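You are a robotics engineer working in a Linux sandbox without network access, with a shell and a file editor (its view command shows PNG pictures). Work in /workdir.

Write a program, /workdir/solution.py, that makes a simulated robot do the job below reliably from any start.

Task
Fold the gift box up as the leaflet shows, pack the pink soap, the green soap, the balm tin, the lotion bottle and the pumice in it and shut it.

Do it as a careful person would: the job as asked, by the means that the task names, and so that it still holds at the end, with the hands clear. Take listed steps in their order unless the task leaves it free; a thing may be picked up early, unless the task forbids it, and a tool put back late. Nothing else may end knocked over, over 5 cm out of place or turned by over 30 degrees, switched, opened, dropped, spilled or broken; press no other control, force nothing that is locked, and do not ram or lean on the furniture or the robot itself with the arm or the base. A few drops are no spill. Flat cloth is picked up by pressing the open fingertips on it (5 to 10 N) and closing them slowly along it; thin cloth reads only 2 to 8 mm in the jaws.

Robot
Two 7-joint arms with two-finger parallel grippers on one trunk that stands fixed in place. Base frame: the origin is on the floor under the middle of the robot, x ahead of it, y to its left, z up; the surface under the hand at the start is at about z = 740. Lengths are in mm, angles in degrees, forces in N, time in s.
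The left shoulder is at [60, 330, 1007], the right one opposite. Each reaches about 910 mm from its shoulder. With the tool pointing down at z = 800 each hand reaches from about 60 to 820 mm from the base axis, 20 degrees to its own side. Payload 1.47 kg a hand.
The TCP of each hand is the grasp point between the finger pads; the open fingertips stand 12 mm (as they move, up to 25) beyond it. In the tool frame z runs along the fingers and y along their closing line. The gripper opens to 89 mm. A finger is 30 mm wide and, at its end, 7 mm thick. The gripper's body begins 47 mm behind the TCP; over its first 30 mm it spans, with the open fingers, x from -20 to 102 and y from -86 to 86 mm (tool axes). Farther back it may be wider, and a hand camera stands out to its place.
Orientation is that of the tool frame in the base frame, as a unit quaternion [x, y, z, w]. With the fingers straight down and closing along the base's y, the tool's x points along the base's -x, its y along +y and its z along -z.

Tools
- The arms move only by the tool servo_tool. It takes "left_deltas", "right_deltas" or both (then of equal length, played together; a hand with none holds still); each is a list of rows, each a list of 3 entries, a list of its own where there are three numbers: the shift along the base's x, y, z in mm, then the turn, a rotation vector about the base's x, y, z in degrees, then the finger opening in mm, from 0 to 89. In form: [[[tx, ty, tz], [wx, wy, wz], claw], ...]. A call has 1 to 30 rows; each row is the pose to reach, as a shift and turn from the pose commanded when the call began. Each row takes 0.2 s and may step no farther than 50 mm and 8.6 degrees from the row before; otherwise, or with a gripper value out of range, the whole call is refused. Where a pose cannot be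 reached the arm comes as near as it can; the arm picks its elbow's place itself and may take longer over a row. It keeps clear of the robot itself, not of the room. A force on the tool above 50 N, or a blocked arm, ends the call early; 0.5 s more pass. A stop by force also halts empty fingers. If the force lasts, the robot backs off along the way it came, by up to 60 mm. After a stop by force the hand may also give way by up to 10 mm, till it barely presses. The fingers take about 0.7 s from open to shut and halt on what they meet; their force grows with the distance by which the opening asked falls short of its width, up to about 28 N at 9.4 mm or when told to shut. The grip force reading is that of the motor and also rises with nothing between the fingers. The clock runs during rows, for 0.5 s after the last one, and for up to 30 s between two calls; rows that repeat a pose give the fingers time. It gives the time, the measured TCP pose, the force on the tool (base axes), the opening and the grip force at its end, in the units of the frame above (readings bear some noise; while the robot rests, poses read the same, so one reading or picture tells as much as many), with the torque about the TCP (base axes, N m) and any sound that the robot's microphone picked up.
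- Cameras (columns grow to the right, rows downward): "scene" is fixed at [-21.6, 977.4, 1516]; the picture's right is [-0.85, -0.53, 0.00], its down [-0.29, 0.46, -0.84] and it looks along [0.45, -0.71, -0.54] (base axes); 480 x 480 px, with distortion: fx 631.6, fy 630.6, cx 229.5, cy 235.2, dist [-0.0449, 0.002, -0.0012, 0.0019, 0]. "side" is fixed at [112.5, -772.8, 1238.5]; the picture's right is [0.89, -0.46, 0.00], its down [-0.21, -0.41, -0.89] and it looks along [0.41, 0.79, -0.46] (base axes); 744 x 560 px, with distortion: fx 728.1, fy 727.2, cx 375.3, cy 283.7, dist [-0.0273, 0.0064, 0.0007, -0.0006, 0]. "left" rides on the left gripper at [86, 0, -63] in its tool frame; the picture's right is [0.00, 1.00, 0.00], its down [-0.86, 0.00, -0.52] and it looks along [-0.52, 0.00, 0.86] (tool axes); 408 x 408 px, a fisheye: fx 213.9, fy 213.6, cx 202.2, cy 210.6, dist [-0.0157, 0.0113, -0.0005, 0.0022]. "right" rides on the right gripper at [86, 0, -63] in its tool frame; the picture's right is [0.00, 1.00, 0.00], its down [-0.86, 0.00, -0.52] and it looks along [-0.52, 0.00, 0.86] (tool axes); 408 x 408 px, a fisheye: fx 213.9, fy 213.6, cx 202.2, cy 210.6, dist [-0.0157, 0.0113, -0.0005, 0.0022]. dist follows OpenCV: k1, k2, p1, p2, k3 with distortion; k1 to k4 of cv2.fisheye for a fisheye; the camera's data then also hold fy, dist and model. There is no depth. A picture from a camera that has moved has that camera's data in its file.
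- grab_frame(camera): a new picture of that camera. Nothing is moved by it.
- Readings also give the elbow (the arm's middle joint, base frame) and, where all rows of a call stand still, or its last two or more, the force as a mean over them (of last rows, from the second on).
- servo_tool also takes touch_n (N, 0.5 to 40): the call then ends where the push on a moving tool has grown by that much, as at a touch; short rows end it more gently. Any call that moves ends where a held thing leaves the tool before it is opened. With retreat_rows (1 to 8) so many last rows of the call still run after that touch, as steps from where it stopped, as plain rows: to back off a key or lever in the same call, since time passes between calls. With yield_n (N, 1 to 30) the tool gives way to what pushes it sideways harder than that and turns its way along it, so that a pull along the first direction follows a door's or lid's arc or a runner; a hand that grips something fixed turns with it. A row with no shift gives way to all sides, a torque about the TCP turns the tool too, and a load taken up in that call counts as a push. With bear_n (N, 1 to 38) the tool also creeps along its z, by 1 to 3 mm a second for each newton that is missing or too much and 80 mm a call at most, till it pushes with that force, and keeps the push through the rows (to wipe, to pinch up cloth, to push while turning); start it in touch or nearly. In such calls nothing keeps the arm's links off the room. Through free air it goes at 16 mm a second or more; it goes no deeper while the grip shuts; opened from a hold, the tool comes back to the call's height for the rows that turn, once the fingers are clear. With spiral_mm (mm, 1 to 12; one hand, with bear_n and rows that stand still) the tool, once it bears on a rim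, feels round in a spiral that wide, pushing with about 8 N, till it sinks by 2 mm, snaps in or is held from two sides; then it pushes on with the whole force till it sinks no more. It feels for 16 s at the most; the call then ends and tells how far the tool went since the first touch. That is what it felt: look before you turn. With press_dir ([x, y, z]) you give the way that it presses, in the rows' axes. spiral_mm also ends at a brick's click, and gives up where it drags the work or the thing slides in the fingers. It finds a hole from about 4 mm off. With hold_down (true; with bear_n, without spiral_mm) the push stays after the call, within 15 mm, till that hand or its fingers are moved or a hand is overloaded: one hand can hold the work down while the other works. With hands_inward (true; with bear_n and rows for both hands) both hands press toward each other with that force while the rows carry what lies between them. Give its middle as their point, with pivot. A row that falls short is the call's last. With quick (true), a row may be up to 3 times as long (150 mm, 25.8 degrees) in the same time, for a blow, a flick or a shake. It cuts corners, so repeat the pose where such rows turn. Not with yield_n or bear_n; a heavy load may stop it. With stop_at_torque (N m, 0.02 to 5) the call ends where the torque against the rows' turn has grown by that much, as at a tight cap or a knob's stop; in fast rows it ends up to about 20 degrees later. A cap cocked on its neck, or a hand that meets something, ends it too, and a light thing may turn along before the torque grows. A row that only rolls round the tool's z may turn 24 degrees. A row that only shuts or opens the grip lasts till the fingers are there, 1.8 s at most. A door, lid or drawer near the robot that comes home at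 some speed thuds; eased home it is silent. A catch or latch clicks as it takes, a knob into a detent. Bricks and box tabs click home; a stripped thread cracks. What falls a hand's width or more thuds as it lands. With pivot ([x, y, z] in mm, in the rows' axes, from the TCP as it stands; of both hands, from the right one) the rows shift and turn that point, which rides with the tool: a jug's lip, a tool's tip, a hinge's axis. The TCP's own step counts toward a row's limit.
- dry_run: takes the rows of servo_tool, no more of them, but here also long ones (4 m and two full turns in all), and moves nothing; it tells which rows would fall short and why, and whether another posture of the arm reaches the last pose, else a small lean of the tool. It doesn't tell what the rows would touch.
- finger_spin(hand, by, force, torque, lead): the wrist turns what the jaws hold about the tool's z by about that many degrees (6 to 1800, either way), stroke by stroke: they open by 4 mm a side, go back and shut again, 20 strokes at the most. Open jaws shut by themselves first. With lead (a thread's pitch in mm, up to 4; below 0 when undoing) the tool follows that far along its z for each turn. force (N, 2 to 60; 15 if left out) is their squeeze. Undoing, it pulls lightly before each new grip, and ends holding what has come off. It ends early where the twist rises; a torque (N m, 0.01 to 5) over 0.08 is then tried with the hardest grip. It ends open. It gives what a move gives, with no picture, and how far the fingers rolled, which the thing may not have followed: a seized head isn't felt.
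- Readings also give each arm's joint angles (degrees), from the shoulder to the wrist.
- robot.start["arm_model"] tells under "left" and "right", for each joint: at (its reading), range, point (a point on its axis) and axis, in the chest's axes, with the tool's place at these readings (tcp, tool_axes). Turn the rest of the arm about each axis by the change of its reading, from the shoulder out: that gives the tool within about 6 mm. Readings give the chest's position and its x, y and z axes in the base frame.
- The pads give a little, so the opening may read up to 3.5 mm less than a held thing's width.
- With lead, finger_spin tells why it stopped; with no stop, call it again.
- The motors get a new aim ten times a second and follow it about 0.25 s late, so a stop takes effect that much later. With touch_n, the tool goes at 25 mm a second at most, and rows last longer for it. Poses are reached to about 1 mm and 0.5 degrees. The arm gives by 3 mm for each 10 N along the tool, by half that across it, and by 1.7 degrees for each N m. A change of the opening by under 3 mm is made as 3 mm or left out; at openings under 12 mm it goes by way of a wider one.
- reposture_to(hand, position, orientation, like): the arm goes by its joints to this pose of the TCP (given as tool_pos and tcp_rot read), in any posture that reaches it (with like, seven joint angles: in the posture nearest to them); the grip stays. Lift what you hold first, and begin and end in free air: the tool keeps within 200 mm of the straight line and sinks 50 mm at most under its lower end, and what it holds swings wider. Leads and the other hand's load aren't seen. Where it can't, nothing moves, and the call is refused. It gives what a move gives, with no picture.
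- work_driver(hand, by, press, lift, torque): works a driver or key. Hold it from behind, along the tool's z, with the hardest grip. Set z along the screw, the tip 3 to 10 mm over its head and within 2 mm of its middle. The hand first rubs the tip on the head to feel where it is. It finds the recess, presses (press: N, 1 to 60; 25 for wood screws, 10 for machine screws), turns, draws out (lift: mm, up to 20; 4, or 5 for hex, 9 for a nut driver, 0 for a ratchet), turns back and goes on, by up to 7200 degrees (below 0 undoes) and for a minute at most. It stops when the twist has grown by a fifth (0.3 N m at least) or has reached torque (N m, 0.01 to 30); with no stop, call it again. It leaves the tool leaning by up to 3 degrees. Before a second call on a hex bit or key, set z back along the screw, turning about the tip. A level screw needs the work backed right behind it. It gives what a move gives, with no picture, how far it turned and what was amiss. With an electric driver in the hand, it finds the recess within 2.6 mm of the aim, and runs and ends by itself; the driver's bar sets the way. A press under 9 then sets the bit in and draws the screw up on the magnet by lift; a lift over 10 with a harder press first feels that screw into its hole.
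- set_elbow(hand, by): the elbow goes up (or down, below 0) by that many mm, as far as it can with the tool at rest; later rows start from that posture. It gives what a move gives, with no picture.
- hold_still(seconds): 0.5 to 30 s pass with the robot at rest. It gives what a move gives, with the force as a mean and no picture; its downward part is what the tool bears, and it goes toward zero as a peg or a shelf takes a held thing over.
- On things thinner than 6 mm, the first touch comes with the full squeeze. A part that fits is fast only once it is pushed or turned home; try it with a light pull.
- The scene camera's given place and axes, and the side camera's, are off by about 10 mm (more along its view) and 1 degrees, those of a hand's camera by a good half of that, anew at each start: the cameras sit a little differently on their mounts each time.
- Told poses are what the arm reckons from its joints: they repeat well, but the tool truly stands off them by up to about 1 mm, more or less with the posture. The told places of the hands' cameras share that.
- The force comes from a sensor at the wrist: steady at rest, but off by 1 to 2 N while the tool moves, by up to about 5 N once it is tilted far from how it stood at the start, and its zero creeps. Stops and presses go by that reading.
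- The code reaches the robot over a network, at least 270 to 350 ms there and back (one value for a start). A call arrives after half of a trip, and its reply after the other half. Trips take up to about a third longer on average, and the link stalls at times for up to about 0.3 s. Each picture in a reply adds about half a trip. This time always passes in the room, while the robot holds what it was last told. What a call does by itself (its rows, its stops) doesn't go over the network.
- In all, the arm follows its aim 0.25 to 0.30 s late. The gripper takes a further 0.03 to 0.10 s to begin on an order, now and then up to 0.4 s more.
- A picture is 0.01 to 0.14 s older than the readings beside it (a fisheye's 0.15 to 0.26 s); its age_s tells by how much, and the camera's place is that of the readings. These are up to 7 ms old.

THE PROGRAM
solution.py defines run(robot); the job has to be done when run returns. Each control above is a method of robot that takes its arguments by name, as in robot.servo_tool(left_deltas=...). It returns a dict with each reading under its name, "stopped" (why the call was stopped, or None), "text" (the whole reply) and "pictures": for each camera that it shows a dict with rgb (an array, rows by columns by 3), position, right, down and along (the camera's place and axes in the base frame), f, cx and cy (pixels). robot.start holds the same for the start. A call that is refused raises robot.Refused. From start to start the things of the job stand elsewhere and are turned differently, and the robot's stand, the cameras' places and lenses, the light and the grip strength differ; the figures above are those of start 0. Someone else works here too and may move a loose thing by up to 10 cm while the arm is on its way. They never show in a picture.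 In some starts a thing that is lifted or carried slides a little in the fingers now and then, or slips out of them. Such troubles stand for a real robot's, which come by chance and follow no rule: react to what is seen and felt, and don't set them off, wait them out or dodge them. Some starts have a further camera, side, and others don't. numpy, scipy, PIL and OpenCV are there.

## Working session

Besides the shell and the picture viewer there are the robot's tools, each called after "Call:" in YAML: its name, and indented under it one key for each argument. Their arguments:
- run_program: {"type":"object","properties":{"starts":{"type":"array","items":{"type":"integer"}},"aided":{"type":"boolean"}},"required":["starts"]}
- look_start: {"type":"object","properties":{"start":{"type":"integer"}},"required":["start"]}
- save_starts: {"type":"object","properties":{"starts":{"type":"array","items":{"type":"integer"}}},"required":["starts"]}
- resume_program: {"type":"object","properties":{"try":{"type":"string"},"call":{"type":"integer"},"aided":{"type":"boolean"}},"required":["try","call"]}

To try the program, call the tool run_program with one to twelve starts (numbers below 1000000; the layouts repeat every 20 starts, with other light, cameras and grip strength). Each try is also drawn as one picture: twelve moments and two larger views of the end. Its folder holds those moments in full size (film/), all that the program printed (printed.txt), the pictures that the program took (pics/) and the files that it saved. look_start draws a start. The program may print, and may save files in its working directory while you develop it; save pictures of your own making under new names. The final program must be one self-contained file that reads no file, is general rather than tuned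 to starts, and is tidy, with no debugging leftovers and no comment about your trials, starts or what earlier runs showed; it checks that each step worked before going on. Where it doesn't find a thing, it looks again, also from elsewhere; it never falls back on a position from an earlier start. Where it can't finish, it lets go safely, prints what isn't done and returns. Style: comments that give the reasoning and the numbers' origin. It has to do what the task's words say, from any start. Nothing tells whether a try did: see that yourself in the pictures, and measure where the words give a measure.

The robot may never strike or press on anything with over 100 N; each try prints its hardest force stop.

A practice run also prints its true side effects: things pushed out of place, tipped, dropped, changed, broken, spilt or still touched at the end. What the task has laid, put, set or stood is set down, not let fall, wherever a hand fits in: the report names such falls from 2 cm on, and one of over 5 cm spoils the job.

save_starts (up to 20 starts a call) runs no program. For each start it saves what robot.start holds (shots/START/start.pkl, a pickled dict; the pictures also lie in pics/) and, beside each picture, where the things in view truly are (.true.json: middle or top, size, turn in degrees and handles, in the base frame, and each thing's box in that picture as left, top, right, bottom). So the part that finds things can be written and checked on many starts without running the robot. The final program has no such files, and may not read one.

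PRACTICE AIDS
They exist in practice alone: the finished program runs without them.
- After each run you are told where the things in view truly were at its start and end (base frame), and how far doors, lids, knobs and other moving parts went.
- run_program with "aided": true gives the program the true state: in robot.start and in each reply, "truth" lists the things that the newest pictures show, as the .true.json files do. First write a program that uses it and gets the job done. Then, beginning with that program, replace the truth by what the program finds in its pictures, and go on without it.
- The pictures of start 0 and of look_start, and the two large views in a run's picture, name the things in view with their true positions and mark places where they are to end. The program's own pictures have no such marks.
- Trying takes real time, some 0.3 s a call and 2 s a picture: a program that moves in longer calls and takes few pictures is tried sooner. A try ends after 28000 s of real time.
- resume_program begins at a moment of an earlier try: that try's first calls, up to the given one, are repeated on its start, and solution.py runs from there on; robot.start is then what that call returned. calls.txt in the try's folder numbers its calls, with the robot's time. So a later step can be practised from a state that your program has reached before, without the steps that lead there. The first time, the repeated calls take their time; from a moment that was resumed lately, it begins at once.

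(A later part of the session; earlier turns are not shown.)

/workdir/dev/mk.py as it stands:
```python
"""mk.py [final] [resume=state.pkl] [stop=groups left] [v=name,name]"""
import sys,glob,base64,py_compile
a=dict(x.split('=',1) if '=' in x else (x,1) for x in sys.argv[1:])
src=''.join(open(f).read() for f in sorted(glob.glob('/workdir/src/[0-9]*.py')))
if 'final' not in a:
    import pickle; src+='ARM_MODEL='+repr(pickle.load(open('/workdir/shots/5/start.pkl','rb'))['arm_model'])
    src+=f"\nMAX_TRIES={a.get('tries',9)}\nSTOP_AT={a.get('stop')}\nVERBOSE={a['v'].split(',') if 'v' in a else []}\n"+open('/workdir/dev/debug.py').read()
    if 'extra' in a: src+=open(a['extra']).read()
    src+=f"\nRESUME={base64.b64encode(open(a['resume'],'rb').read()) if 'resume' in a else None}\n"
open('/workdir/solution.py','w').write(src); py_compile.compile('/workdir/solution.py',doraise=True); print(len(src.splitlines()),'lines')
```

```bash
cd /workdir; python3 dev/mk.py v=all tries=4
```

```text
1706 lines
```

Call:
run_program:
  starts: [28,29,33,18,19,20,22,30]
  aided: true

```text
start 28: the program ran to its end; ended at 1143 s after 529 calls; force stops 0; side effects: none; picture: runs/056_start28/film.png
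truly, at the start (base frame, mm): gift box middle [421.0, 260.0, 741.0], turned -81.0 degrees; pink soap middle [443.0, -287.0, 759.0], turned 54.0 degrees; gift box inside top [423.0, 260.0, 743.0], turned -81.0 degrees; green soap middle [448.0, -143.0, 759.0], turned 54.0 degrees; balm tin middle [517.0, -192.0, 758.0], turned 54.0 degrees; lotion bottle middle [381.0, -236.0, 759.0], turned 54.0 degrees; pumice middle [319.0, -185.0, 759.0], turned 54.0 degrees; gift box right side middle [440.0, 141.0, 741.0], turned to 0.0 degrees (shut 90.0, open 0.0); gift box fittings board middle [411.0, -177.0, 744.0], turned 54.0 degrees; gift box right front ear middle [341.0, 126.0, 741.0], turned to -0.0 degrees (shut 90.0, open 0.0); gift box right back ear middle [536.0, 156.0, 741.0], turned to 0.0 degrees (shut 90.0, open 0.0); gift box front wall middle [324.0, 245.0, 741.0], turned to -0.0 degrees (shut 90.0, open 0.0); gift box back wall middle [518.0, 275.0, 741.0], turned to -0.0 degrees (shut 90.0, open 0.0); gift box wall top middle [297.0, 241.0, 741.0], turned to -0.0 degrees (shut 90.0, open 0.0); gift box inner wall middle [270.0, 237.0, 741.0], turned to -0.0 degrees (shut 90.0, open 0.0); gift box left side middle [402.0, 379.0, 741.0], turned to 0.0 degrees (shut 90.0, open 0.0)
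truly, at the end (base frame, mm): gift box middle [329.0, 180.0, 741.0], turned -86.0 degrees; pink soap middle [297.0, 238.0, 753.0], turned -177.0 degrees; gift box inside top [331.0, 181.0, 743.0], turned -86.0 degrees; green soap middle [303.0, 183.0, 753.0], turned -176.0 degrees; balm tin middle [360.0, 235.0, 752.0], turned 163.0 degrees; lotion bottle middle [364.0, 159.0, 753.0], turned 94.0 degrees; pumice middle [312.0, 128.0, 753.0], turned -176.0 degrees; gift box right lid wing middle [337.0, 88.0, 771.0], turned to 87.7 degrees (shut 90.0, open 0.0); gift box left lid wing middle [325.0, 273.0, 771.0], turned to 87.7 degrees (shut 90.0, open 0.0); gift box right side middle [335.0, 84.0, 766.0], turned to 89.2 degrees (shut 90.0, open 0.0); gift box left side middle [323.0, 277.0, 766.0], turned to 89.2 degrees (shut 90.0, open 0.0); gift box left back ear middle [394.0, 255.0, 766.0], turned to 92.0 degrees (shut 90.0, open 0.0); gift box right back ear middle [403.0, 115.0, 766.0], turned to 91.7 degrees (shut 90.0, open 0.0); gift box lid middle [334.0, 181.0, 789.0], turned to 89.9 degrees (shut 90.0, open 0.0); gift box right front ear middle [263.0, 108.0, 766.0], turned to 89.6 degrees (shut 90.0, open 0.0); gift box back wall middle [403.0, 185.0, 766.0], turned to 90.5 degrees (shut 90.0, open 0.0)
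truly, parts that move: gift box right side turns from 90 (shut) to 0 (open) degrees: 0 at the start, 0 to 139.7 on the way, 89.2 at the end; gift box right front ear turns from 90 (shut) to 0 (open) degrees: -0 at the start, -10.8 to 154 on the way, 89.6 at the end; gift box right back ear turns from 90 (shut) to 0 (open) degrees: 0 at the start, -10.7 to 160.1 on the way, 91.7 at the end; gift box front wall turns from 90 (shut) to 0 (open) degrees: -0 at the start, -0.2 to 90.7 on the way, 89.5 at the end; gift box back wall turns from 90 (shut) to 0 (open) degrees: -0 at the start, -0.2 to 90.6 on the way, 90.5 at the end; gift box wall top turns from 90 (shut) to 0 (open) degrees: -0 at the start, -0 to 83.3 on the way, 81.7 at the end; gift box inner wall turns from 90 (shut) to 0 (open) degrees: -0 at the start, -0 to 129.6 on the way, 97.4 at the end; gift box left side turns from 90 (shut) to 0 (open) degrees: 0 at the start, 0 to 138.5 on the way, 89.2 at the end
[391] trying again: stopped in row 18 (right hand): the held thing left the tool; the comm

start 29: the program ran to its end; ended at 702 s after 327 calls; force stops 0; side effects: none; picture: runs/056_start29/film.png
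truly, at the start (base frame, mm): gift box middle [348.0, 236.0, 741.0], turned -42.0 degrees; pink soap middle [302.0, -280.0, 759.0], turned -38.0 degrees; gift box inside top [349.0, 237.0, 743.0], turned -42.0 degrees; green soap middle [446.0, -290.0, 759.0], turned -38.0 degrees; balm tin middle [394.0, -357.0, 758.0], turned -38.0 degrees; lotion bottle middle [355.0, -220.0, 759.0], turned -38.0 degrees; pumice middle [408.0, -160.0, 759.0], turned -38.0 degrees; gift box right front ear middle [370.0, 81.0, 741.0], turned to -0.0 degrees (shut 90.0, open 0.0); gift box right side middle [437.0, 155.0, 741.0], turned to 0.0 degrees (shut 90.0, open 0.0); gift box fittings board middle [412.0, -252.0, 744.0], turned -38.0 degrees; gift box right back ear middle [503.0, 227.0, 741.0], turned to 0.0 degrees (shut 90.0, open 0.0); gift box front wall middle [282.0, 163.0, 741.0], turned to -0.0 degrees (shut 90.0, open 0.0); gift box wall top middle [264.0, 143.0, 741.0], turned to -0.0 degrees (shut 90.0, open 0.0); gift box inner wall middle [245.0, 123.0, 741.0], turned to -0.0 degrees (shut 90.0, open 0.0); gift box back wall middle [414.0, 309.0, 741.0], turned to -0.0 degrees (shut 90.0, open 0.0); gift box right lid wing middle [561.0, 305.0, 741.0], turned to 0.0 degrees (shut 90.0, open 0.0)
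truly, at the end (base frame, mm): gift box middle [427.0, 185.0, 741.0], turned -75.0 degrees; pink soap middle [302.0, -280.0, 759.0], turned -38.0 degrees; gift box inside top [428.0, 185.0, 743.0], turned -75.0 degrees; green soap middle [446.0, -290.0, 759.0], turned -38.0 degrees; balm tin middle [394.0, -357.0, 758.0], turned -38.0 degrees; lotion bottle middle [355.0, -220.0, 759.0], turned -38.0 degrees; pumice middle [408.0, -160.0, 759.0], turned -38.0 degrees; gift box left side middle [401.0, 280.0, 766.0], turned to 83.5 degrees (shut 90.0, open 0.0); gift box right side middle [453.0, 88.0, 765.0], turned to 81.6 degrees (shut 90.0, open 0.0); gift box left back ear middle [481.0, 275.0, 768.0], turned to 79.0 degrees (shut 90.0, open 0.0); gift box right front ear middle [373.0, 96.0, 770.0], turned to 81.0 degrees (shut 90.0, open 0.0); gift box left front ear middle [337.0, 233.0, 769.0], turned to 83.2 degrees (shut 90.0, open 0.0); gift box right back ear middle [518.0, 133.0, 769.0], turned to 80.7 degrees (shut 90.0, open 0.0); gift box inner wall middle [316.0, 154.0, 779.0], turned to 67.1 degrees (shut 90.0, open 0.0); gift box front wall middle [332.0, 159.0, 747.0], turned to 13.1 degrees (shut 90.0, open 0.0); gift box back wall middle [521.0, 210.0, 742.0], turned to 0.0 degrees (shut 90.0, open 0.0)
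truly, parts that move: gift box right front ear turns from 90 (shut) to 0 (open) degrees: -0 at the start, -8.1 to 155.9 on the way, 81 at the end; gift box right side turns from 90 (shut) to 0 (open) degrees: 0 at the start, 0 to 138.4 on the way, 81.6 at the end; gift box right back ear turns from 90 (shut) to 0 (open) degrees: 0 at the start, -8.1 to 155.8 on the way, 80.7 at the end; gift box front wall turns from 90 (shut) to 0 (open) degrees: -0 at the start, -0.1 to 90.7 on the way, 13.1 at the end; gift box wall top turns from 90 (shut) to 0 (open) degrees: -0 at the start, -0 to 68.7 on the way, 36 at the end; gift box inner wall turns from 90 (shut) to 0 (open) degrees: -0 at the start, -0 to 123.8 on the way, 67.1 at the end; gift box back wall turns from 90 (shut) to 0 (open) degrees: -0 at the start, -0.3 to 0.3 on the way, 0 at the end; gift box right lid wing turns from 90 (shut) to 0 (open) degrees: 0 at the start, 0 to 0 on the way, 0 at the end
[221] trying again: the tabs did not click
[275] trying again: the tabs did not click
[295] trying again: the box is not under the holding finger as planned
[315] trying again: the box is not under the holding finger as planned
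[325] not done: front wall, flap, left wing, left back ear, right wing, righ

start 33: the program ran to its end; ended at 1118 s after 533 calls; force stops 0; side effects: none; picture: runs/056_start33/film.png
truly, at the start (base frame, mm): gift box middle [401.0, 265.0, 741.0], turned -78.0 degrees; pink soap middle [374.0, -7.0, 759.0], turned -120.0 degrees; gift box inside top [403.0, 265.0, 743.0], turned -78.0 degrees; green soap middle [384.0, -151.0, 759.0], turned -120.0 degrees; balm tin middle [310.0, -109.0, 758.0], turned -120.0 degrees; lotion bottle middle [441.0, -51.0, 759.0], turned -120.0 degrees; pumice middle [508.0, -94.0, 759.0], turned -120.0 degrees; gift box back wall middle [497.0, 285.0, 741.0], turned to -0.0 degrees (shut 90.0, open 0.0); gift box left back ear middle [471.0, 403.0, 741.0], turned to 0.0 degrees (shut 90.0, open 0.0); gift box left side middle [376.0, 383.0, 741.0], turned to 0.0 degrees (shut 90.0, open 0.0); gift box lid middle [588.0, 305.0, 741.0], turned to 0.0 degrees (shut 90.0, open 0.0); gift box right back ear middle [522.0, 167.0, 741.0], turned to 0.0 degrees (shut 90.0, open 0.0); gift box left lid wing middle [568.0, 413.0, 741.0], turned to 0.0 degrees (shut 90.0, open 0.0); gift box right side middle [426.0, 147.0, 741.0], turned to 0.0 degrees (shut 90.0, open 0.0); gift box front wall middle [305.0, 244.0, 741.0], turned to -0.0 degrees (shut 90.0, open 0.0); gift box left front ear middle [278.0, 361.0, 741.0], turned to -0.0 degrees (shut 90.0, open 0.0)
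truly, at the end (base frame, mm): gift box middle [313.0, 202.0, 741.0], turned -86.0 degrees; pink soap middle [281.0, 259.0, 753.0], turned 4.0 degrees; gift box inside top [315.0, 202.0, 743.0], turned -86.0 degrees; green soap middle [288.0, 205.0, 753.0], turned 3.0 degrees; balm tin middle [346.0, 256.0, 752.0], turned -41.0 degrees; lotion bottle middle [350.0, 163.0, 753.0], turned -87.0 degrees; pumice middle [291.0, 149.0, 753.0], turned 4.0 degrees; gift box right lid wing middle [321.0, 109.0, 771.0], turned to 87.7 degrees (shut 90.0, open 0.0); gift box right side middle [320.0, 105.0, 766.0], turned to 89.2 degrees (shut 90.0, open 0.0); gift box left lid wing middle [308.0, 294.0, 771.0], turned to 87.7 degrees (shut 90.0, open 0.0); gift box left side middle [306.0, 298.0, 766.0], turned to 89.2 degrees (shut 90.0, open 0.0); gift box left back ear middle [378.0, 276.0, 766.0], turned to 91.3 degrees (shut 90.0, open 0.0); gift box right back ear middle [388.0, 137.0, 766.0], turned to 90.7 degrees (shut 90.0, open 0.0); gift box lid middle [318.0, 202.0, 789.0], turned to 90.0 degrees (shut 90.0, open 0.0); gift box right front ear middle [247.0, 129.0, 766.0], turned to 89.6 degrees (shut 90.0, open 0.0); gift box back wall middle [387.0, 207.0, 766.0], turned to 90.5 degrees (shut 90.0, open 0.0)
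truly, parts that move: gift box back wall turns from 90 (shut) to 0 (open) degrees: -0 at the start, -0.4 to 90.5 on the way, 90.5 at the end; gift box left back ear turns from 90 (shut) to 0 (open) degrees: 0 at the start, -9.9 to 159.3 on the way, 91.3 at the end; gift box left side turns from 90 (shut) to 0 (open) degrees: 0 at the start, 0 to 139.3 on the way, 89.2 at the end; gift box lid turns from 90 (shut) to 0 (open) degrees: 0 at the start, -3.3 to 90 on the way, 90 at the end; gift box right back ear turns from 90 (shut) to 0 (open) degrees: 0 at the start, -12.8 to 157.9 on the way, 90.7 at the end; gift box left lid wing turns from 90 (shut) to 0 (open) degrees: 0 at the start, 0 to 93.2 on the way, 87.7 at the end; gift box right side turns from 90 (shut) to 0 (open) degrees: 0 at the start, 0 to 140.6 on the way, 89.2 at the end; gift box front wall turns from 90 (shut) to 0 (open) degrees: -0 at the start, -0.1 to 90.7 on the way, 89.5 at the end
[393] trying again: the pink soap is no longer where it was seen

start 18: the program ran to its end; ended at 1212 s after 564 calls; force stops 0; side effects: none; picture: runs/056_start18/film.png
truly, at the start (base frame, mm): gift box middle [435.0, 225.0, 741.0], turned -37.0 degrees; pink soap middle [509.0, -49.0, 759.0], turned -161.0 degrees; gift box inside top [436.0, 227.0, 743.0], turned -37.0 degrees; green soap middle [421.0, -164.0, 759.0], turned -161.0 degrees; balm tin middle [394.0, -84.0, 758.0], turned -161.0 degrees; lotion bottle middle [530.0, -127.0, 759.0], turned -161.0 degrees; pumice middle [551.0, -204.0, 759.0], turned -161.0 degrees; gift box fittings board middle [472.0, -157.0, 744.0], turned -161.0 degrees; gift box front wall middle [376.0, 147.0, 741.0], turned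 to -0.0 degrees (shut 90.0, open 0.0); gift box wall top middle [360.0, 125.0, 741.0], turned to -0.0 degrees (shut 90.0, open 0.0); gift box right front ear middle [472.0, 73.0, 741.0], turned to -0.0 degrees (shut 90.0, open 0.0); gift box right side middle [532.0, 153.0, 741.0], turned to 0.0 degrees (shut 90.0, open 0.0); gift box inner wall middle [344.0, 103.0, 741.0], turned to -0.0 degrees (shut 90.0, open 0.0); gift box back wall middle [494.0, 304.0, 741.0], turned to -0.0 degrees (shut 90.0, open 0.0); gift box left front ear middle [279.0, 217.0, 741.0], turned to -0.0 degrees (shut 90.0, open 0.0); gift box left side middle [338.0, 297.0, 741.0], turned to 0.0 degrees (shut 90.0, open 0.0)
truly, at the end (base frame, mm): gift box middle [338.0, 178.0, 741.0], turned -85.0 degrees; pink soap middle [304.0, 234.0, 753.0], turned 5.0 degrees; gift box inside top [340.0, 178.0, 743.0], turned -85.0 degrees; green soap middle [310.0, 178.0, 753.0], turned 5.0 degrees; balm tin middle [369.0, 232.0, 752.0], turned -66.0 degrees; lotion bottle middle [377.0, 143.0, 753.0], turned -85.0 degrees; pumice middle [314.0, 124.0, 753.0], turned 5.0 degrees; gift box right lid wing middle [347.0, 86.0, 771.0], turned to 87.6 degrees (shut 90.0, open 0.0); gift box right side middle [346.0, 82.0, 766.0], turned to 89.1 degrees (shut 90.0, open 0.0); gift box left lid wing middle [332.0, 271.0, 771.0], turned to 87.6 degrees (shut 90.0, open 0.0); gift box left side middle [330.0, 275.0, 766.0], turned to 89.1 degrees (shut 90.0, open 0.0); gift box left back ear middle [401.0, 253.0, 766.0], turned to 93.7 degrees (shut 90.0, open 0.0); gift box right back ear middle [413.0, 114.0, 766.0], turned to 92.9 degrees (shut 90.0, open 0.0); gift box lid middle [342.0, 179.0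, 789.0], turned to 89.5 degrees (shut 90.0, open 0.0); gift box right front ear middle [273.0, 105.0, 766.0], turned to 89.6 degrees (shut 90.0, open 0.0); gift box back wall middle [412.0, 184.0, 766.0], turned to 90.6 degrees (shut 90.0, open 0.0)
truly, parts that move: gift box front wall turns from 90 (shut) to 0 (open) degrees: -0 at the start, -0.2 to 90.6 on the way, 89.5 at the end; gift box wall top turns from 90 (shut) to 0 (open) degrees: -0 at the start, -0 to 83.5 on the way, 82 at the end; gift box right front ear turns from 90 (shut) to 0 (open) degrees: -0 at the start, -4.1 to 155.5 on the way, 89.6 at the end; gift box right side turns from 90 (shut) to 0 (open) degrees: 0 at the start, 0 to 136.5 on the way, 89.1 at the end; gift box inner wall turns from 90 (shut) to 0 (open) degrees: -0 at the start, -0 to 121.6 on the way, 97.1 at the end; gift box back wall turns from 90 (shut) to 0 (open) degrees: -0 at the start, -0.4 to 90.6 on the way, 90.6 at the end; gift box left front ear turns from 90 (shut) to 0 (open) degrees: -0 at the start, -5.6 to 160.4 on the way, 89.6 at the end; gift box left side turns from 90 (shut) to 0 (open) degrees: 0 at the start, 0 to 137.2 on the way, 89.1 at the end
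[211] trying again: the inner wall is blocked
[238] trying again: the inner wall is blocked

start 19: the program ran to its end; ended at 1212 s after 583 calls; force stops 0; side effects: none; picture: runs/056_start19/film.png
truly, at the start (base frame, mm): gift box middle [452.0, 239.0, 741.0], turned -118.0 degrees; pink soap middle [603.0, -171.0, 759.0], turned 135.0 degrees; gift box inside top [454.0, 238.0, 743.0], turned -118.0 degrees; green soap middle [461.0, -143.0, 759.0], turned 135.0 degrees; balm tin middle [521.0, -83.0, 758.0], turned 135.0 degrees; lotion bottle middle [543.0, -225.0, 759.0], turned 135.0 degrees; pumice middle [483.0, -278.0, 759.0], turned 135.0 degrees; gift box fittings board middle [489.0, -186.0, 744.0], turned 135.0 degrees; gift box right side middle [396.0, 132.0, 741.0], turned to 0.0 degrees (shut 90.0, open 0.0); gift box right front ear middle [308.0, 179.0, 741.0], turned to -0.0 degrees (shut 90.0, open 0.0); gift box right back ear middle [483.0, 87.0, 741.0], turned to 0.0 degrees (shut 90.0, open 0.0); gift box front wall middle [365.0, 285.0, 741.0], turned to -0.0 degrees (shut 90.0, open 0.0); gift box wall top middle [341.0, 297.0, 741.0], turned to -0.0 degrees (shut 90.0, open 0.0); gift box inner wall middle [317.0, 310.0, 741.0], turned to -0.0 degrees (shut 90.0, open 0.0); gift box back wall middle [539.0, 193.0, 741.0], turned to -0.0 degrees (shut 90.0, open 0.0); gift box right lid wing middle [573.0, 51.0, 741.0], turned to 0.0 degrees (shut 90.0, open 0.0)
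truly, at the end (base frame, mm): gift box middle [354.0, 180.0, 741.0], turned -86.0 degrees; pink soap middle [323.0, 230.0, 753.0], turned -179.0 degrees; gift box inside top [356.0, 180.0, 743.0], turned -86.0 degrees; green soap middle [327.0, 177.0, 753.0], turned -175.0 degrees; balm tin middle [384.0, 229.0, 752.0], turned -130.0 degrees; lotion bottle middle [390.0, 154.0, 753.0], turned 95.0 degrees; pumice middle [332.0, 121.0, 753.0], turned -176.0 degrees; gift box right lid wing middle [363.0, 88.0, 771.0], turned to 87.6 degrees (shut 90.0, open 0.0); gift box right side middle [362.0, 83.0, 766.0], turned to 89.2 degrees (shut 90.0, open 0.0); gift box left lid wing middle [348.0, 272.0, 771.0], turned to 87.7 degrees (shut 90.0, open 0.0); gift box left side middle [347.0, 276.0, 766.0], turned to 89.4 degrees (shut 90.0, open 0.0); gift box left back ear middle [418.0, 255.0, 766.0], turned to 93.4 degrees (shut 90.0, open 0.0); gift box right back ear middle [429.0, 116.0, 766.0], turned to 92.6 degrees (shut 90.0, open 0.0); gift box lid middle [359.0, 180.0, 789.0], turned to 89.6 degrees (shut 90.0, open 0.0); gift box right front ear middle [289.0, 107.0, 766.0], turned to 89.6 degrees (shut 90.0, open 0.0); gift box back wall middle [428.0, 186.0, 766.0], turned to 90.6 degrees (shut 90.0, open 0.0)
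truly, parts that move: gift box right side turns from 90 (shut) to 0 (open) degrees: 0 at the start, 0 to 137.8 on the way, 89.2 at the end; gift box right front ear turns from 90 (shut) to 0 (open) degrees: -0 at the start, -6.7 to 156.7 on the way, 89.6 at the end; gift box right back ear turns from 90 (shut) to 0 (open) degrees: 0 at the start, -6.7 to 160.9 on the way, 92.6 at the end; gift box front wall turns from 90 (shut) to 0 (open) degrees: -0 at the start, -0.1 to 90.7 on the way, 89.5 at the end; gift box wall top turns from 90 (shut) to 0 (open) degrees: -0 at the start, -0 to 82.5 on the way, 80.8 at the end; gift box inner wall turns from 90 (shut) to 0 (open) degrees: -0 at the start, -0 to 125.8 on the way, 98.2 at the end; gift box back wall turns from 90 (shut) to 0 (open) degrees: -0 at the start, -0.4 to 90.6 on the way, 90.6 at the end; gift box right lid wing turns from 90 (shut) to 0 (open) degrees: 0 at the start, 0 to 93.9 on the way, 87.6 at the end
[423] trying again: stopped in row 6 (right hand): the held thing left the tool; the comma
[531] trying again: the wings did not go in

start 20: the program ran to its end; ended at 1219 s after 556 calls; force stops 1, the hardest at 50 N; side effects: none; picture: runs/056_start20/film.png
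truly, at the start (base frame, mm): gift box middle [453.0, 130.0, 741.0], turned -54.0 degrees; pink soap middle [478.0, -309.0, 759.0], turned -30.0 degrees; gift box inside top [454.0, 131.0, 743.0], turned -54.0 degrees; green soap middle [622.0, -300.0, 759.0], turned -30.0 degrees; balm tin middle [579.0, -373.0, 758.0], turned -30.0 degrees; lotion bottle middle [522.0, -242.0, 759.0], turned -30.0 degrees; pumice middle [566.0, -176.0, 759.0], turned -30.0 degrees; gift box fittings board middle [584.0, -266.0, 744.0], turned -30.0 degrees; gift box front wall middle [374.0, 72.0, 741.0], turned to -0.0 degrees (shut 90.0, open 0.0); gift box wall top middle [352.0, 55.0, 741.0], turned to -0.0 degrees (shut 90.0, open 0.0); gift box inner wall middle [330.0, 39.0, 741.0], turned to -0.0 degrees (shut 90.0, open 0.0); gift box right front ear middle [444.0, -26.0, 741.0], turned to -0.0 degrees (shut 90.0, open 0.0); gift box right side middle [525.0, 33.0, 741.0], turned to 0.0 degrees (shut 90.0, open 0.0); gift box left front ear middle [301.0, 168.0, 741.0], turned to -0.0 degrees (shut 90.0, open 0.0); gift box left side middle [381.0, 227.0, 741.0], turned to 0.0 degrees (shut 90.0, open 0.0); gift box back wall middle [532.0, 188.0, 741.0], turned to -0.0 degrees (shut 90.0, open 0.0)
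truly, at the end (base frame, mm): gift box middle [397.0, 162.0, 741.0], turned -87.0 degrees; pink soap middle [366.0, 222.0, 753.0], turned 3.0 degrees; gift box inside top [399.0, 163.0, 743.0], turned -87.0 degrees; green soap middle [368.0, 166.0, 753.0], turned 2.0 degrees; balm tin middle [428.0, 216.0, 752.0], turned 92.0 degrees; lotion bottle middle [433.0, 128.0, 753.0], turned -87.0 degrees; pumice middle [370.0, 110.0, 753.0], turned 4.0 degrees; gift box right lid wing middle [404.0, 70.0, 771.0], turned to 87.7 degrees (shut 90.0, open 0.0); gift box left lid wing middle [394.0, 255.0, 771.0], turned to 87.7 degrees (shut 90.0, open 0.0); gift box right side middle [403.0, 66.0, 766.0], turned to 89.2 degrees (shut 90.0, open 0.0); gift box left side middle [392.0, 259.0, 766.0], turned to 89.4 degrees (shut 90.0, open 0.0); gift box left back ear middle [462.0, 236.0, 766.0], turned to 93.6 degrees (shut 90.0, open 0.0); gift box right back ear middle [471.0, 97.0, 766.0], turned to 92.4 degrees (shut 90.0, open 0.0); gift box lid middle [402.0, 163.0, 789.0], turned to 89.9 degrees (shut 90.0, open 0.0); gift box right front ear middle [330.0, 91.0, 766.0], turned to 89.6 degrees (shut 90.0, open 0.0); gift box left front ear middle [323.0, 226.0, 766.0], turned to 89.6 degrees (shut 90.0, open 0.0)
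truly, parts that move: gift box front wall turns from 90 (shut) to 0 (open) degrees: -0 at the start, -0.2 to 90.7 on the way, 89.5 at the end; gift box wall top turns from 90 (shut) to 0 (open) degrees: -0 at the start, -0 to 82.9 on the way, 81.4 at the end; gift box inner wall turns from 90 (shut) to 0 (open) degrees: -0 at the start, -0 to 123 on the way, 97.7 at the end; gift box right front ear turns from 90 (shut) to 0 (open) degrees: -0 at the start, -6.7 to 157.8 on the way, 89.6 at the end; gift box right side turns from 90 (shut) to 0 (open) degrees: 0 at the start, 0 to 137.8 on the way, 89.2 at the end; gift box left front ear turns from 90 (shut) to 0 (open) degrees: -0 at the start, -6.1 to 159.1 on the way, 89.6 at the end; gift box left side turns from 90 (shut) to 0 (open) degrees: 0 at the start, 0 to 137.5 on the way, 89.4 at the end; gift box back wall turns from 90 (shut) to 0 (open) degrees: -0 at the start, -0.2 to 90.6 on the way, 90.6 at the end
[370] trying again: stopped in row 3 (left hand): the force on the tool passed its limit a

start 22: the program ran to its end; ended at 1084 s after 505 calls; force stops 0; side effects: none; picture: runs/056_start22/film.png
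truly, at the start (base frame, mm): gift box middle [433.0, 160.0, 741.0], turned -115.0 degrees; pink soap middle [545.0, -208.0, 759.0], turned 173.0 degrees; gift box inside top [435.0, 159.0, 743.0], turned -115.0 degrees; green soap middle [416.0, -273.0, 759.0], turned 173.0 degrees; balm tin middle [426.0, -188.0, 758.0], turned 173.0 degrees; lotion bottle middle [530.0, -287.0, 759.0], turned 173.0 degrees; pumice middle [515.0, -365.0, 759.0], turned 173.0 degrees; gift box fittings board middle [464.0, -289.0, 744.0], turned 173.0 degrees; gift box right side middle [382.0, 51.0, 741.0], turned to 0.0 degrees (shut 90.0, open 0.0); gift box right back ear middle [471.0, 9.0, 741.0], turned to 0.0 degrees (shut 90.0, open 0.0); gift box right front ear middle [292.0, 93.0, 741.0], turned to -0.0 degrees (shut 90.0, open 0.0); gift box back wall middle [522.0, 118.0, 741.0], turned to -0.0 degrees (shut 90.0, open 0.0); gift box front wall middle [344.0, 202.0, 741.0], turned to -0.0 degrees (shut 90.0, open 0.0); gift box right lid wing middle [562.0, -22.0, 741.0], turned to 0.0 degrees (shut 90.0, open 0.0); gift box wall top middle [319.0, 213.0, 741.0], turned to -0.0 degrees (shut 90.0, open 0.0); gift box inner wall middle [295.0, 225.0, 741.0], turned to -0.0 degrees (shut 90.0, open 0.0)
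truly, at the end (base frame, mm): gift box middle [362.0, 139.0, 741.0], turned -86.0 degrees; pink soap middle [334.0, 199.0, 753.0], turned 3.0 degrees; gift box inside top [364.0, 139.0, 743.0], turned -86.0 degrees; green soap middle [336.0, 144.0, 753.0], turned 4.0 degrees; balm tin middle [393.0, 194.0, 752.0], turned -79.0 degrees; lotion bottle middle [400.0, 103.0, 753.0], turned -86.0 degrees; pumice middle [341.0, 87.0, 753.0], turned 4.0 degrees; gift box right lid wing middle [371.0, 47.0, 770.0], turned to 87.7 degrees (shut 90.0, open 0.0); gift box right side middle [370.0, 43.0, 766.0], turned to 89.2 degrees (shut 90.0, open 0.0); gift box left lid wing middle [357.0, 232.0, 770.0], turned to 87.7 degrees (shut 90.0, open 0.0); gift box left side middle [355.0, 236.0, 766.0], turned to 89.2 degrees (shut 90.0, open 0.0); gift box left back ear middle [427.0, 214.0, 766.0], turned to 91.5 degrees (shut 90.0, open 0.0); gift box right back ear middle [437.0, 75.0, 766.0], turned to 91.7 degrees (shut 90.0, open 0.0); gift box lid middle [367.0, 140.0, 788.0], turned to 90.4 degrees (shut 90.0, open 0.0); gift box right front ear middle [297.0, 67.0, 766.0], turned to 89.6 degrees (shut 90.0, open 0.0); gift box back wall middle [436.0, 145.0, 766.0], turned to 90.5 degrees (shut 90.0, open 0.0)
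truly, parts that move: gift box right side turns from 90 (shut) to 0 (open) degrees: 0 at the start, 0 to 138.1 on the way, 89.2 at the end; gift box right back ear turns from 90 (shut) to 0 (open) degrees: 0 at the start, -7.3 to 160.1 on the way, 91.7 at the end; gift box right front ear turns from 90 (shut) to 0 (open) degrees: -0 at the start, -7.3 to 158.2 on the way, 89.6 at the end; gift box back wall turns from 90 (shut) to 0 (open) degrees: -0 at the start, -0.2 to 90.6 on the way, 90.5 at the end; gift box front wall turns from 90 (shut) to 0 (open) degrees: -0 at the start, -0.2 to 90.7 on the way, 89.5 at the end; gift box right lid wing turns from 90 (shut) to 0 (open) degrees: 0 at the start, 0 to 94.9 on the way, 87.7 at the end; gift box wall top turns from 90 (shut) to 0 (open) degrees: -0 at the start, -0 to 82.7 on the way, 81.2 at the end; gift box inner wall turns from 90 (shut) to 0 (open) degrees: -0 at the start, -0 to 122.9 on the way, 97.8 at the end

start 30: the program ran to its end; ended at 1177 s after 553 calls; force stops 0; side effects: none; picture: runs/056_start30/film.png
truly, at the start (base frame, mm): gift box middle [479.0, 269.0, 741.0], turned -53.0 degrees; pink soap middle [522.0, -214.0, 759.0], turned 21.0 degrees; gift box inside top [481.0, 271.0, 743.0], turned -53.0 degrees; green soap middle [605.0, -96.0, 759.0], turned 21.0 degrees; balm tin middle [636.0, -175.0, 758.0], turned 21.0 degrees; lotion bottle middle [498.0, -137.0, 759.0], turned 21.0 degrees; pumice middle [474.0, -61.0, 759.0], turned 21.0 degrees; gift box fittings board middle [555.0, -105.0, 744.0], turned 21.0 degrees; gift box front wall middle [401.0, 211.0, 741.0], turned to -0.0 degrees (shut 90.0, open 0.0); gift box wall top middle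 [379.0, 194.0, 741.0], turned to -0.0 degrees (shut 90.0, open 0.0); gift box inner wall middle [357.0, 178.0, 741.0], turned to -0.0 degrees (shut 90.0, open 0.0); gift box right front ear middle [472.0, 113.0, 741.0], turned to -0.0 degrees (shut 90.0, open 0.0); gift box left front ear middle [327.0, 306.0, 741.0], turned to -0.0 degrees (shut 90.0, open 0.0); gift box right side middle [552.0, 173.0, 741.0], turned to 0.0 degrees (shut 90.0, open 0.0); gift box left side middle [407.0, 366.0, 741.0], turned to 0.0 degrees (shut 90.0, open 0.0); gift box back wall middle [558.0, 328.0, 741.0], turned to -0.0 degrees (shut 90.0, open 0.0)
truly, at the end (base frame, mm): gift box middle [427.0, 183.0, 741.0], turned -87.0 degrees; pink soap middle [396.0, 241.0, 753.0], turned -178.0 degrees; gift box inside top [428.0, 183.0, 743.0], turned -87.0 degrees; green soap middle [400.0, 186.0, 753.0], turned -177.0 degrees; balm tin middle [458.0, 236.0, 752.0], turned 128.0 degrees; lotion bottle middle [461.0, 161.0, 753.0], turned 93.0 degrees; pumice middle [404.0, 131.0, 753.0], turned -177.0 degrees; gift box right lid wing middle [434.0, 90.0, 771.0], turned to 87.7 degrees (shut 90.0, open 0.0); gift box left lid wing middle [423.0, 275.0, 771.0], turned to 87.7 degrees (shut 90.0, open 0.0); gift box right side middle [432.0, 86.0, 766.0], turned to 89.2 degrees (shut 90.0, open 0.0); gift box left side middle [421.0, 279.0, 766.0], turned to 89.5 degrees (shut 90.0, open 0.0); gift box left back ear middle [492.0, 256.0, 766.0], turned to 93.0 degrees (shut 90.0, open 0.0); gift box right back ear middle [500.0, 117.0, 766.0], turned to 92.2 degrees (shut 90.0, open 0.0); gift box lid middle [431.0, 183.0, 789.0], turned to 89.9 degrees (shut 90.0, open 0.0);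 gift box right front ear middle [360.0, 111.0, 766.0], turned to 89.6 degrees (shut 90.0, open 0.0); gift box back wall middle [500.0, 187.0, 766.0], turned to 90.6 degrees (shut 90.0, open 0.0)
truly, parts that move: gift box front wall turns from 90 (shut) to 0 (open) degrees: -0 at the start, -0.1 to 90.6 on the way, 89.5 at the end; gift box wall top turns from 90 (shut) to 0 (open) degrees: -0 at the start, -0 to 82.8 on the way, 81.1 at the end; gift box inner wall turns from 90 (shut) to 0 (open) degrees: -0 at the start, -0 to 121.4 on the way, 98 at the end; gift box right front ear turns from 90 (shut) to 0 (open) degrees: -0 at the start, -9.9 to 158.2 on the way, 89.6 at the end; gift box left front ear turns from 90 (shut) to 0 (open) degrees: -0 at the start, -2.9 to 160.1 on the way, 89.6 at the end; gift box right side turns from 90 (shut) to 0 (open) degrees: 0 at the start, 0 to 139.3 on the way, 89.2 at the end; gift box left side turns from 90 (shut) to 0 (open) degrees: 0 at the start, 0 to 135.9 on the way, 89.5 at the end; gift box back wall turns from 90 (shut) to 0 (open) degrees: -0 at the start, -0.3 to 90.6 on the way, 90.6 at the end
```

```bash
cd /workdir; awk '/group \[.front wall/{p=1} p' runs/056_start29/log.txt | cut -c1-210 | head -130
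```

```text
[167 355s] == group ['front wall']
[167 355s]   spare 17
[167 355s]   carry_out
[168 358s]   jump left 30 off 113
[173 369s]   hold l tip [ 0.2 48.2  9.7] F [ 0.4 -0.7 26.6] w 0.0 e138
[177 379s]   see1 142/142 box [424.6 178.8] -86.2 err [1.3 0.6] -0.2 ls=85/83 lfe=82/83 lbe=81/79 rs=86/83 rfe=81/81 rbe=81/81
[177 379s]   step front wall right
[177 379s]   step inner wall right
[178 382s]        r tip [   0.3 -198.1    8.3] F [0.4 0.4 0.3] w 0.0 e211  rfe=81 rs=83 rbe=81 lbe=79 ls=83 lfe=83
[179 384s]        r tip [   0.7 -197.8    0.9] F [ 0.5 -0.   0.2] w 0.0 e211 ['touch_n'] rfe=81 rs=83 rbe=81 lbe=79 ls=83 lfe=83
[180 386s]        r tip [  -0.9 -190.1    0.9] F [ 0.8 -4.7  2.2] w 0.0 e210  rfe=81 rs=82 rbe=81 lbe=79 ls=83 lfe=83
[181 387s]        r tip [  -1.  -189.9    1. ] F [ 0.8 -8.6  2.6] w 0.0 e209  rfe=81 rs=82 rbe=81 lbe=79 ls=83 lfe=83
[182 388s]        r tip [  -1.1 -189.2    1. ] F [  1.6 -11.3   3.2] w 0.0 e209  rfe=81 rs=82 rbe=81 lbe=79 ls=83 lfe=83
[183 390s]        r tip [  -1.1 -189.     2.4] F [  0.4 -11.   -0.4] w 0.0 e209  rfe=81 rs=82 rbe=81 lbe=79 ls=83 lfe=83
[184 391s]        r tip [  -0.9 -188.3    7.3] F [  0.8 -10.8   0. ] w 0.0 e209  rfe=81 rs=82 rbe=81 fw=2 wt=1 lbe=79 ls=83 lfe=83
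[185 393s]        r tip [  -1.4 -185.9   13.9] F [  0.3 -13.9   1.3] w 0.0 e208  rfe=81 rs=82 rbe=81 fw=3 wt=5 iw=4 lbe=79 ls=83 lfe=83
[186 394s]        r tip [  -1.9 -180.    24.2] F [  1.7 -16.3   3.4] w 0.0 e205  rfe=81 rs=82 rbe=81 wt=13 iw=13 lbe=79 ls=83 lfe=83
[187 396s]        r tip [  -1.5 -161.1   34.8] F [ 0.6 -5.8  3.2] w 0.0 e202  rfe=81 rs=82 rbe=81 wt=15 iw=47 lbe=79 ls=83 lfe=83
[188 397s]        r tip [  -1.5 -150.7   41.7] F [ 0.  -3.8  2.1] w 0.0 e199  rfe=81 rs=82 rbe=81 fw=4 wt=15 iw=57 lbe=79 ls=83 lfe=83
[189 398s]        r tip [  -0.8 -147.1   35.4] F [ 0.8 -3.7  1.7] w 0.0 e199 ['touch_n'] rfe=81 rs=82 rbe=81 fw=4 wt=14 iw=63 lbe=79 ls=83 lfe=83
[190 400s]        r tip [  -1.  -123.6   26.9] F [ 0.8 -4.3  2.6] w 0.0 e195  rfe=81 rs=82 rbe=81 fw=2 wt=14 iw=112 lbe=79 ls=83 lfe=83
[191 403s]        r tip [  -0.2 -197.4   33.5] F [ 0.2  0.3 -0.2] w 0.0 e205  rfe=81 rs=82 rbe=81 wt=4 iw=57 lbe=79 ls=83 lfe=83
[192 405s]        r tip [  -0.5 -179.1    8.5] F [0.2 0.3 0.1] w 0.0 e209  rfe=81 rs=82 rbe=81 wt=4 iw=57 lbe=79 ls=83 lfe=83
[193 406s]        r tip [  -0.8 -152.1    9.7] F [-0.2 -0.9  1. ] w 0.0 e203  rfe=81 rs=82 rbe=81 wt=5 iw=70 lbe=79 ls=83 lfe=83
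[194 408s]        r tip [  -0.1 -151.7    0.7] F [ 0.3 -0.4  0.4] w 0.0 e203 ['touch_n'] rfe=81 rs=82 rbe=81 wt=4 iw=69 lbe=79 ls=83 lfe=83
[195 410s]        r tip [  -0.9 -140.1    1. ] F [ 0.1 -2.5  2.4] w 0.0 e202  rfe=81 rs=82 rbe=81 fw=2 wt=6 iw=83 lbe=79 ls=83 lfe=83
[196 411s]        r tip [  -0.8 -140.     1.1] F [ 2.7 -7.4  3.8] w 0.0 e201  rfe=81 rs=82 rbe=81 fw=2 wt=6 iw=84 lbe=79 ls=83 lfe=83
[197 413s]        r tip [  -0.8 -140.     1.1] F [  1.6 -10.2   3.5] w 0.0 e200  rfe=81 rs=82 rbe=81 fw=2 wt=7 iw=84 lbe=79 ls=83 lfe=83
[198 414s]        r tip [  -1.  -139.9    1.2] F [  4.7 -13.    4.9] w 0.0 e199  rfe=81 rs=82 rbe=81 fw=1 wt=7 iw=84 lbe=79 ls=83 lfe=83
[199 415s]        r tip [  -1.1 -139.5    2.6] F [  0.1 -11.3   0.5] w 0.0 e199  rfe=81 rs=82 rbe=81 fw=3 wt=7 iw=82 lbe=79 ls=83 lfe=83
[200 416s]        r tip [  -1.  -139.1    8.4] F [  1.  -12.2   0.2] w 0.0 e199  rfe=81 rs=82 rbe=81 fw=9 wt=7 iw=76 lbe=79 ls=83 lfe=83
[201 418s]        r tip [  -1.1 -136.7   16.3] F [  0.9 -12.5   0.8] w 0.0 e198  rfe=81 rs=82 rbe=81 fw=18 wt=7 iw=69 lbe=79 ls=83 lfe=83
[202 419s]        r tip [  -1.3 -130.7   28.4] F [  3.3 -12.6   4.4] w 0.0 e195  rfe=81 rs=82 rbe=81 fw=32 wt=7 iw=66 lbe=79 ls=83 lfe=83
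[203 421s]        r tip [  -0.9 -116.    40.3] F [-0.6 -5.   1.9] w 0.0 e192  rfe=82 rs=82 rbe=81 fw=54 wt=5 iw=58 lbe=79 ls=83 lfe=83
[204 422s]        r tip [   0.1 -101.1   48.3] F [ 0.8 -2.3 -0.8] w 0.0 e189  rfe=86 rs=82 rbe=81 fw=72 wt=5 iw=58 lbe=79 ls=82 lfe=86
[205 424s]        r tip [ -0.6 -90.4  36.3] F [ 0.3 -2.3  1. ] w 0.0 e187 ['touch_n'] rfe=88 rs=82 rbe=81 fw=84 wt=5 iw=57 lbe=79 ls=82 lfe=88
[207 431s]        r tip [ 23.9 -21.2  56.1] F [ 0.1 -1.   1.9] w 0.0 e177  rfe=88 rs=80 rbe=81 fw=85 wt=8 iw=89 lbe=79 ls=82 lfe=88
[209 438s]        r tip [ 25.3 -46.    3.8] F [-1.7  8.7 -1.2] w 0.0 e191 ['touch_n'] rfe=90 rs=88 rbe=81 fw=91 wt=52 iw=124 lbe=79 ls=82 lfe=90
[210 440s]        r tip [ 26.2 -51.4   3.7] F [-3.3 14.2 -3.1] w 0.0 e189 ['bear_n'] rfe=90 rs=88 rbe=81 fw=91 wt=57 iw=122 lbe=79 ls=82 lfe=90
[211 443s]        r tip [ 25.9 -51.8   3.4] F [ 9.7  9.1 20.3] w 0.0 e189 ['bear_n'] rfe=90 rs=88 rbe=81 fw=91 wt=59 iw=121 lbe=79 ls=82 lfe=90
[212 445s]        l tip [-3.8 41.6 62.5] F [ 0.2  0.2 -0.3] w 0.0 e124  rfe=90 rs=88 rbe=81 fw=90 wt=57 iw=120 lbe=79 ls=82 lfe=90
[213 448s]        l tip [-77.6 -70.5  64.5] F [ 0.2 -0.3  0.2] w 0.0 e212  rfe=90 rs=88 rbe=81 fw=90 wt=57 iw=120 lbe=79 ls=88 lfe=90
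[214 450s]        l tip [-77.9 -69.5  57.4] F [ 0.4 -0.2  1.1] w 0.0 e211 ['touch_n'] rfe=90 rs=88 rbe=81 fw=90 wt=57 iw=120 lbe=79 ls=88 lfe=90
[215 452s]        l tip [-77.7 -69.8  55.4] F [ 0.3 -3.1 13. ] w 0.0 e211 ['bear_n'] rfe=90 rs=88 rbe=81 fw=90 wt=59 iw=118 lbe=79 ls=88 lfe=90
[216 455s]        l tip [-78.  -68.9  54.5] F [-0.4 -4.3 19.8] w 0.0 e212 ['bear_n'] rfe=90 rs=88 rbe=81 fw=90 wt=69 iw=109 lbe=79 ls=88 lfe=90
[217 457s]        l tip [-78.  -68.8  54.4] F [-0.3 -7.1 29.9] w 0.0 e212 ['bear_n'] rfe=90 rs=88 rbe=81 fw=91 wt=69 iw=109 lbe=79 ls=88 lfe=90
[218 459s]        l tip [-78.1 -68.6  54.3] F [-0.1 -8.7 36.5] w 0.0 e212 ['bear_n'] rfe=90 rs=88 rbe=81 fw=91 wt=69 iw=109 lbe=79 ls=88 lfe=90
[219 461s]        l tip [-77.7 -70.1  73. ] F [-0.1 -0.3  0.2] w 0.0 e212  rfe=90 rs=88 rbe=81 fw=90 wt=68 iw=110 lbe=79 ls=88 lfe=90
[220 462s]        r tip [ 22.7 -58.7   3.5] F [0.3 3.3 7.5] w 0.0 e189  rfe=90 rs=88 rbe=81 fw=90 wt=65 iw=111 lbe=79 ls=88 lfe=90
[221 463s]        r tip [ 24.3 -37.    8.6] F [ 0.4  0.1 -0.3] w 0.0 e184  rfe=82 rs=83 rbe=81 fw=52 wt=38 iw=71 lbe=79 ls=84 lfe=84
trying again: the tabs did not click
[221 463s]   at upset l tip [-77.9 -70.1  72.8] F [ 0.4 -0.1  0. ] w 0.0 e213 | r tip [ 24.3 -37.    8.6] F [ 0.4  0.1 -0.3] w 0.0 e184
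[230 481s]   see2 567/570 box [399.1 179.5] -87.6 err [ 0.4 -2. ] 0.4 fw=51/52 wt=32/38 iw=73/71 ls=85/84 lfe=82/84 lbe=81/79 rs=87/83 rfe=81/82 rbe=81/81
[230 481s]   spare -7
[233 494s]    grip 0 l tip [-98.6  -0.1  22.1] F [0.2 0.2 0.4] w 2.8 e27
[235 499s]    grip 34 l tip [-93.9   2.6  22.4] F [ 0.1 -0.1  0.2] w 34.0 e23
[243 509s]   jump left 0 off 65
[244 513s]   see2 575/576 box [423.7 179.6] -75.0 err [ 0.3 -0.4] 0.0 fw=49/52 wt=32/38 iw=73/71 ls=85/84 lfe=82/83 lbe=81/79 rs=88/82 rfe=81/81 rbe=82/81
[244 513s]   carry_out
[245 516s]   jump left 30 off 120
[250 527s]   hold l tip [ 0.3 48.4  9.9] F [ 0.8 -1.2 27.3] w 0.0 e140
[254 537s]   see1 96/96 box [424.  179.2] -75.0 err [ 0.6 -1.2] -0.0 fw=50/52 wt=32/38 iw=73/71 ls=85/84 lfe=82/83 lbe=81/79 rs=86/82 rfe=81/81 rbe=82/81
[254 537s]   step front wall right
[255 540s]        r tip [  -0.1 -180.     8.8] F [0.  0.1 0. ] w 0.0 e185  rfe=81 rs=82 rbe=81 fw=52 wt=38 iw=71 lbe=79 ls=84 lfe=83
[256 541s]        r tip [  -0.3 -152.8   36.6] F [ 0.2 -0.5 -0.2] w 0.0 e180  rfe=81 rs=82 rbe=81 fw=52 wt=38 iw=71 lbe=79 ls=84 lfe=83
[257 545s]        r tip [   0.3 -121.    36.6] F [ 0.1 -0.  -0.1] w 0.0 e181  rfe=81 rs=82 rbe=81 fw=52 wt=38 iw=71 lbe=79 ls=84 lfe=83
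[258 546s]        r tip [  -0.4 -111.6   43.3] F [ 0.2 -0.7  0.5] w 0.0 e178  rfe=84 rs=82 rbe=81 fw=63 wt=38 iw=69 lbe=79 ls=83 lfe=84
[259 548s]        r tip [  0.  -91.4  36.1] F [ 0.7 -2.3  1.2] w 0.0 e175 ['touch_n'] rfe=91 rs=82 rbe=81 fw=88 wt=36 iw=68 lbe=79 ls=82 lfe=91
[261 555s]        r tip [ 25.1 -22.8  55.2] F [ 0.1  0.1 -0.3] w 0.0 e160  rfe=81 rs=82 rbe=81 fw=52 wt=38 iw=69 lbe=79 ls=82 lfe=91
[263 562s]        r tip [ 24.9 -53.7   5. ] F [0.2 0.8 0.6] w 0.0 e174 ['touch_n'] rfe=81 rs=82 rbe=81 fw=42 wt=37 iw=69 lbe=79 ls=82 lfe=83
[264 564s]        r tip [ 24.5 -80.8   6. ] F [-0.3  2.3  2.4] w 0.0 e180 ['bear_n'] rfe=81 rs=82 rbe=81 fw=6 wt=36 iw=67 lbe=79 ls=82 lfe=83
[265 567s]        r tip [ 24.5 -81.3   3.4] F [ 5.4 -2.7 18.5] w 0.0 e179 ['bear_n'] rfe=81 rs=82 rbe=81 wt=36 iw=67 lbe=79 ls=82 lfe=83
[266 569s]        l tip [-4.2 43.2 62.9] F [-0.3  0.2  0.3] w 0.0 e124  rfe=81 rs=82 rbe=81 wt=36 iw=67 lbe=79 ls=82 lfe=83
[267 572s]        l tip [-77.7 -69.8  63.5] F [ 0.  -0.3  0.2] w 0.0 e108  rfe=81 rs=82 rbe=81 wt=36 iw=67 lbe=79 ls=82 lfe=83
[268 574s]        l tip [-77.9 -70.   53.4] F [-0.  -0.4  0.4] w 0.0 e100 ['touch_n'] rfe=81 rs=82 rbe=81 wt=36 iw=67 lbe=79 ls=83 lfe=84
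[269 577s]        l tip [-75.4 -67.9  50.7] F [ 4.2 -1.6 12.6] w 0.0 e94 ['bear_n'] rfe=81 rs=82 rbe=81 wt=36 iw=67 lbe=79 ls=86 lfe=88
[270 579s]        l tip [-74.7 -67.5  50. ] F [ 7.6 -2.6 19.3] w 0.0 e92 ['bear_n'] rfe=81 rs=82 rbe=81 wt=36 iw=67 lbe=79 ls=88 lfe=88
[271 582s]        l tip [-72.9 -65.8  48.9] F [ 9.9 -5.5 31.9] w 0.0 e88 ['bear_n'] rfe=81 rs=82 rbe=81 wt=36 iw=67 lbe=79 ls=91 lfe=92
[272 584s]        l tip [-72.7 -65.6  48.7] F [10.9 -6.1 35.4] w 0.0 e87 ['bear_n'] rfe=81 rs=82 rbe=81 wt=36 iw=67 lbe=79 ls=92 lfe=92
[273 585s]        l tip [-77.8 -70.6  72.5] F [-0.1  0.   0.1] w 0.0 e112  rfe=81 rs=82 rbe=81 wt=36 iw=67 lbe=79 ls=84 lfe=83
[274 587s]        r tip [ 23.1 -80.7   3.4] F [-1.7  1.5  5.7] w 0.0 e180  rfe=81 rs=82 rbe=81 wt=36 iw=67 lbe=79 ls=84 lfe=83
[275 588s]        r tip [ 25.2 -56.3  10.4] F [-0.1  0.1  0. ] w 0.0 e173  rfe=81 rs=82 rbe=81 fw=13 wt=36 iw=67 lbe=79 ls=84 lfe=83
trying again: the tabs did not click
[275 588s]   at upset l tip [-77.7 -70.1  72.7] F [ 0.  -0.2  0. ] w 0.0 e112 | r tip [ 25.2 -56.3  10.4] F [-0.1  0.1  0. ] w 0.0 e173
[280 595s]   jump left 0 off 118
[285 608s]   see2 435/572 box [426.3 180.3] -74.8 err [ 0.7 -4. ] 0.2 fw=48/13 wt=30/36 iw=72/67 ls=85/84 lfe=82/83 lbe=81/79 rs=86/82 rfe=81/81 rbe=81/81
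[285 608s]   spare 19
[285 608s]   carry_out
[286 612s]   jump left 30 off 120
[291 623s]   hold l tip [-0.2 48.2  9.7] F [ 0.6 -1.1 27.4] w 0.0 e140
[295 633s]   see1 112/159 box [391.9 169.6] -74.7 err [  1.6 -41. ] 0.3 fw=49/13 wt=30/36 iw=72/67 ls=84/84 lfe=81/83 lbe=81/79 rs=86/82 rfe=80/81 rbe=81/81
trying again: the box is not under the holding finger as planned
[295 633s]   at upset l tip [-1.3 84.3  9.7] F [ 0.6 -1.2 27.2] w 0.0 e140 | r tip [  -1.4 -161.5  114.9] F [-0.   0.3  0.3] w 0.0 e124
[304 651s]   jump left 0 off 128
[305 654s]   see2 440/573 box [418.3 179.8] -74.8 err [  0.5 -10.2] 0.2 fw=46/13 wt=30/36 iw=72/67 ls=85/84 lfe=81/83 lbe=81/79 rs=86/82 rfe=80/81 rbe=80/81
[305 654s]   spare 19
[305 654s]   carry_out
[306 657s]   jump left 30 off 124
[311 668s]   hold l tip [-0.4 47.7  9.9] F [ 0.9 -1.  27.4] w 0.0 e143
[315 678s]   see1 144/192 box [389.8 171.2] -74.8 err [  1.3 -39.9] 0.2 fw=49/13 wt=30/36 iw=72/67 ls=85/84 lfe=81/83 lbe=81/79 rs=86/82 rfe=80/81 rbe=80/81
trying again: the box is not under the holding finger as planned
[315 678s]   at upset l tip [-1.2 77.4  9.9] F [ 0.8 -0.9 27.5] w 0.0 e143 | r tip [  -1.4 -167.4  114.9] F [0.8 0.4 0.2] w 0.0 e103
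[324 696s]   jump left 0 off 135
[325 699s]   see2 427/562 box [416.5 181.3] -74.8 err [  0.9 -11.1] 0.2 fw=46/13 wt=30/36 iw=72/67 ls=85/84 lfe=81/83 lbe=81/79 rs=86/82 rfe=80/81 rbe=80/81
[325 699s]   spare 17
[325 699s]   carry_out
not done: front wall, flap, left wing, left back ear, right wing, right back ear, back wall, packing, lid (dev: tries)
[325 699s]   at upset l tip [-118.2   44.3  169.5] F [-0.1 -0.4  0.3] w 0.0 e1 | r tip [122.8 -20.8 169.8] F [ 0.5  0.5 -0.4] w 0.0 e18
[327 702s] end
```

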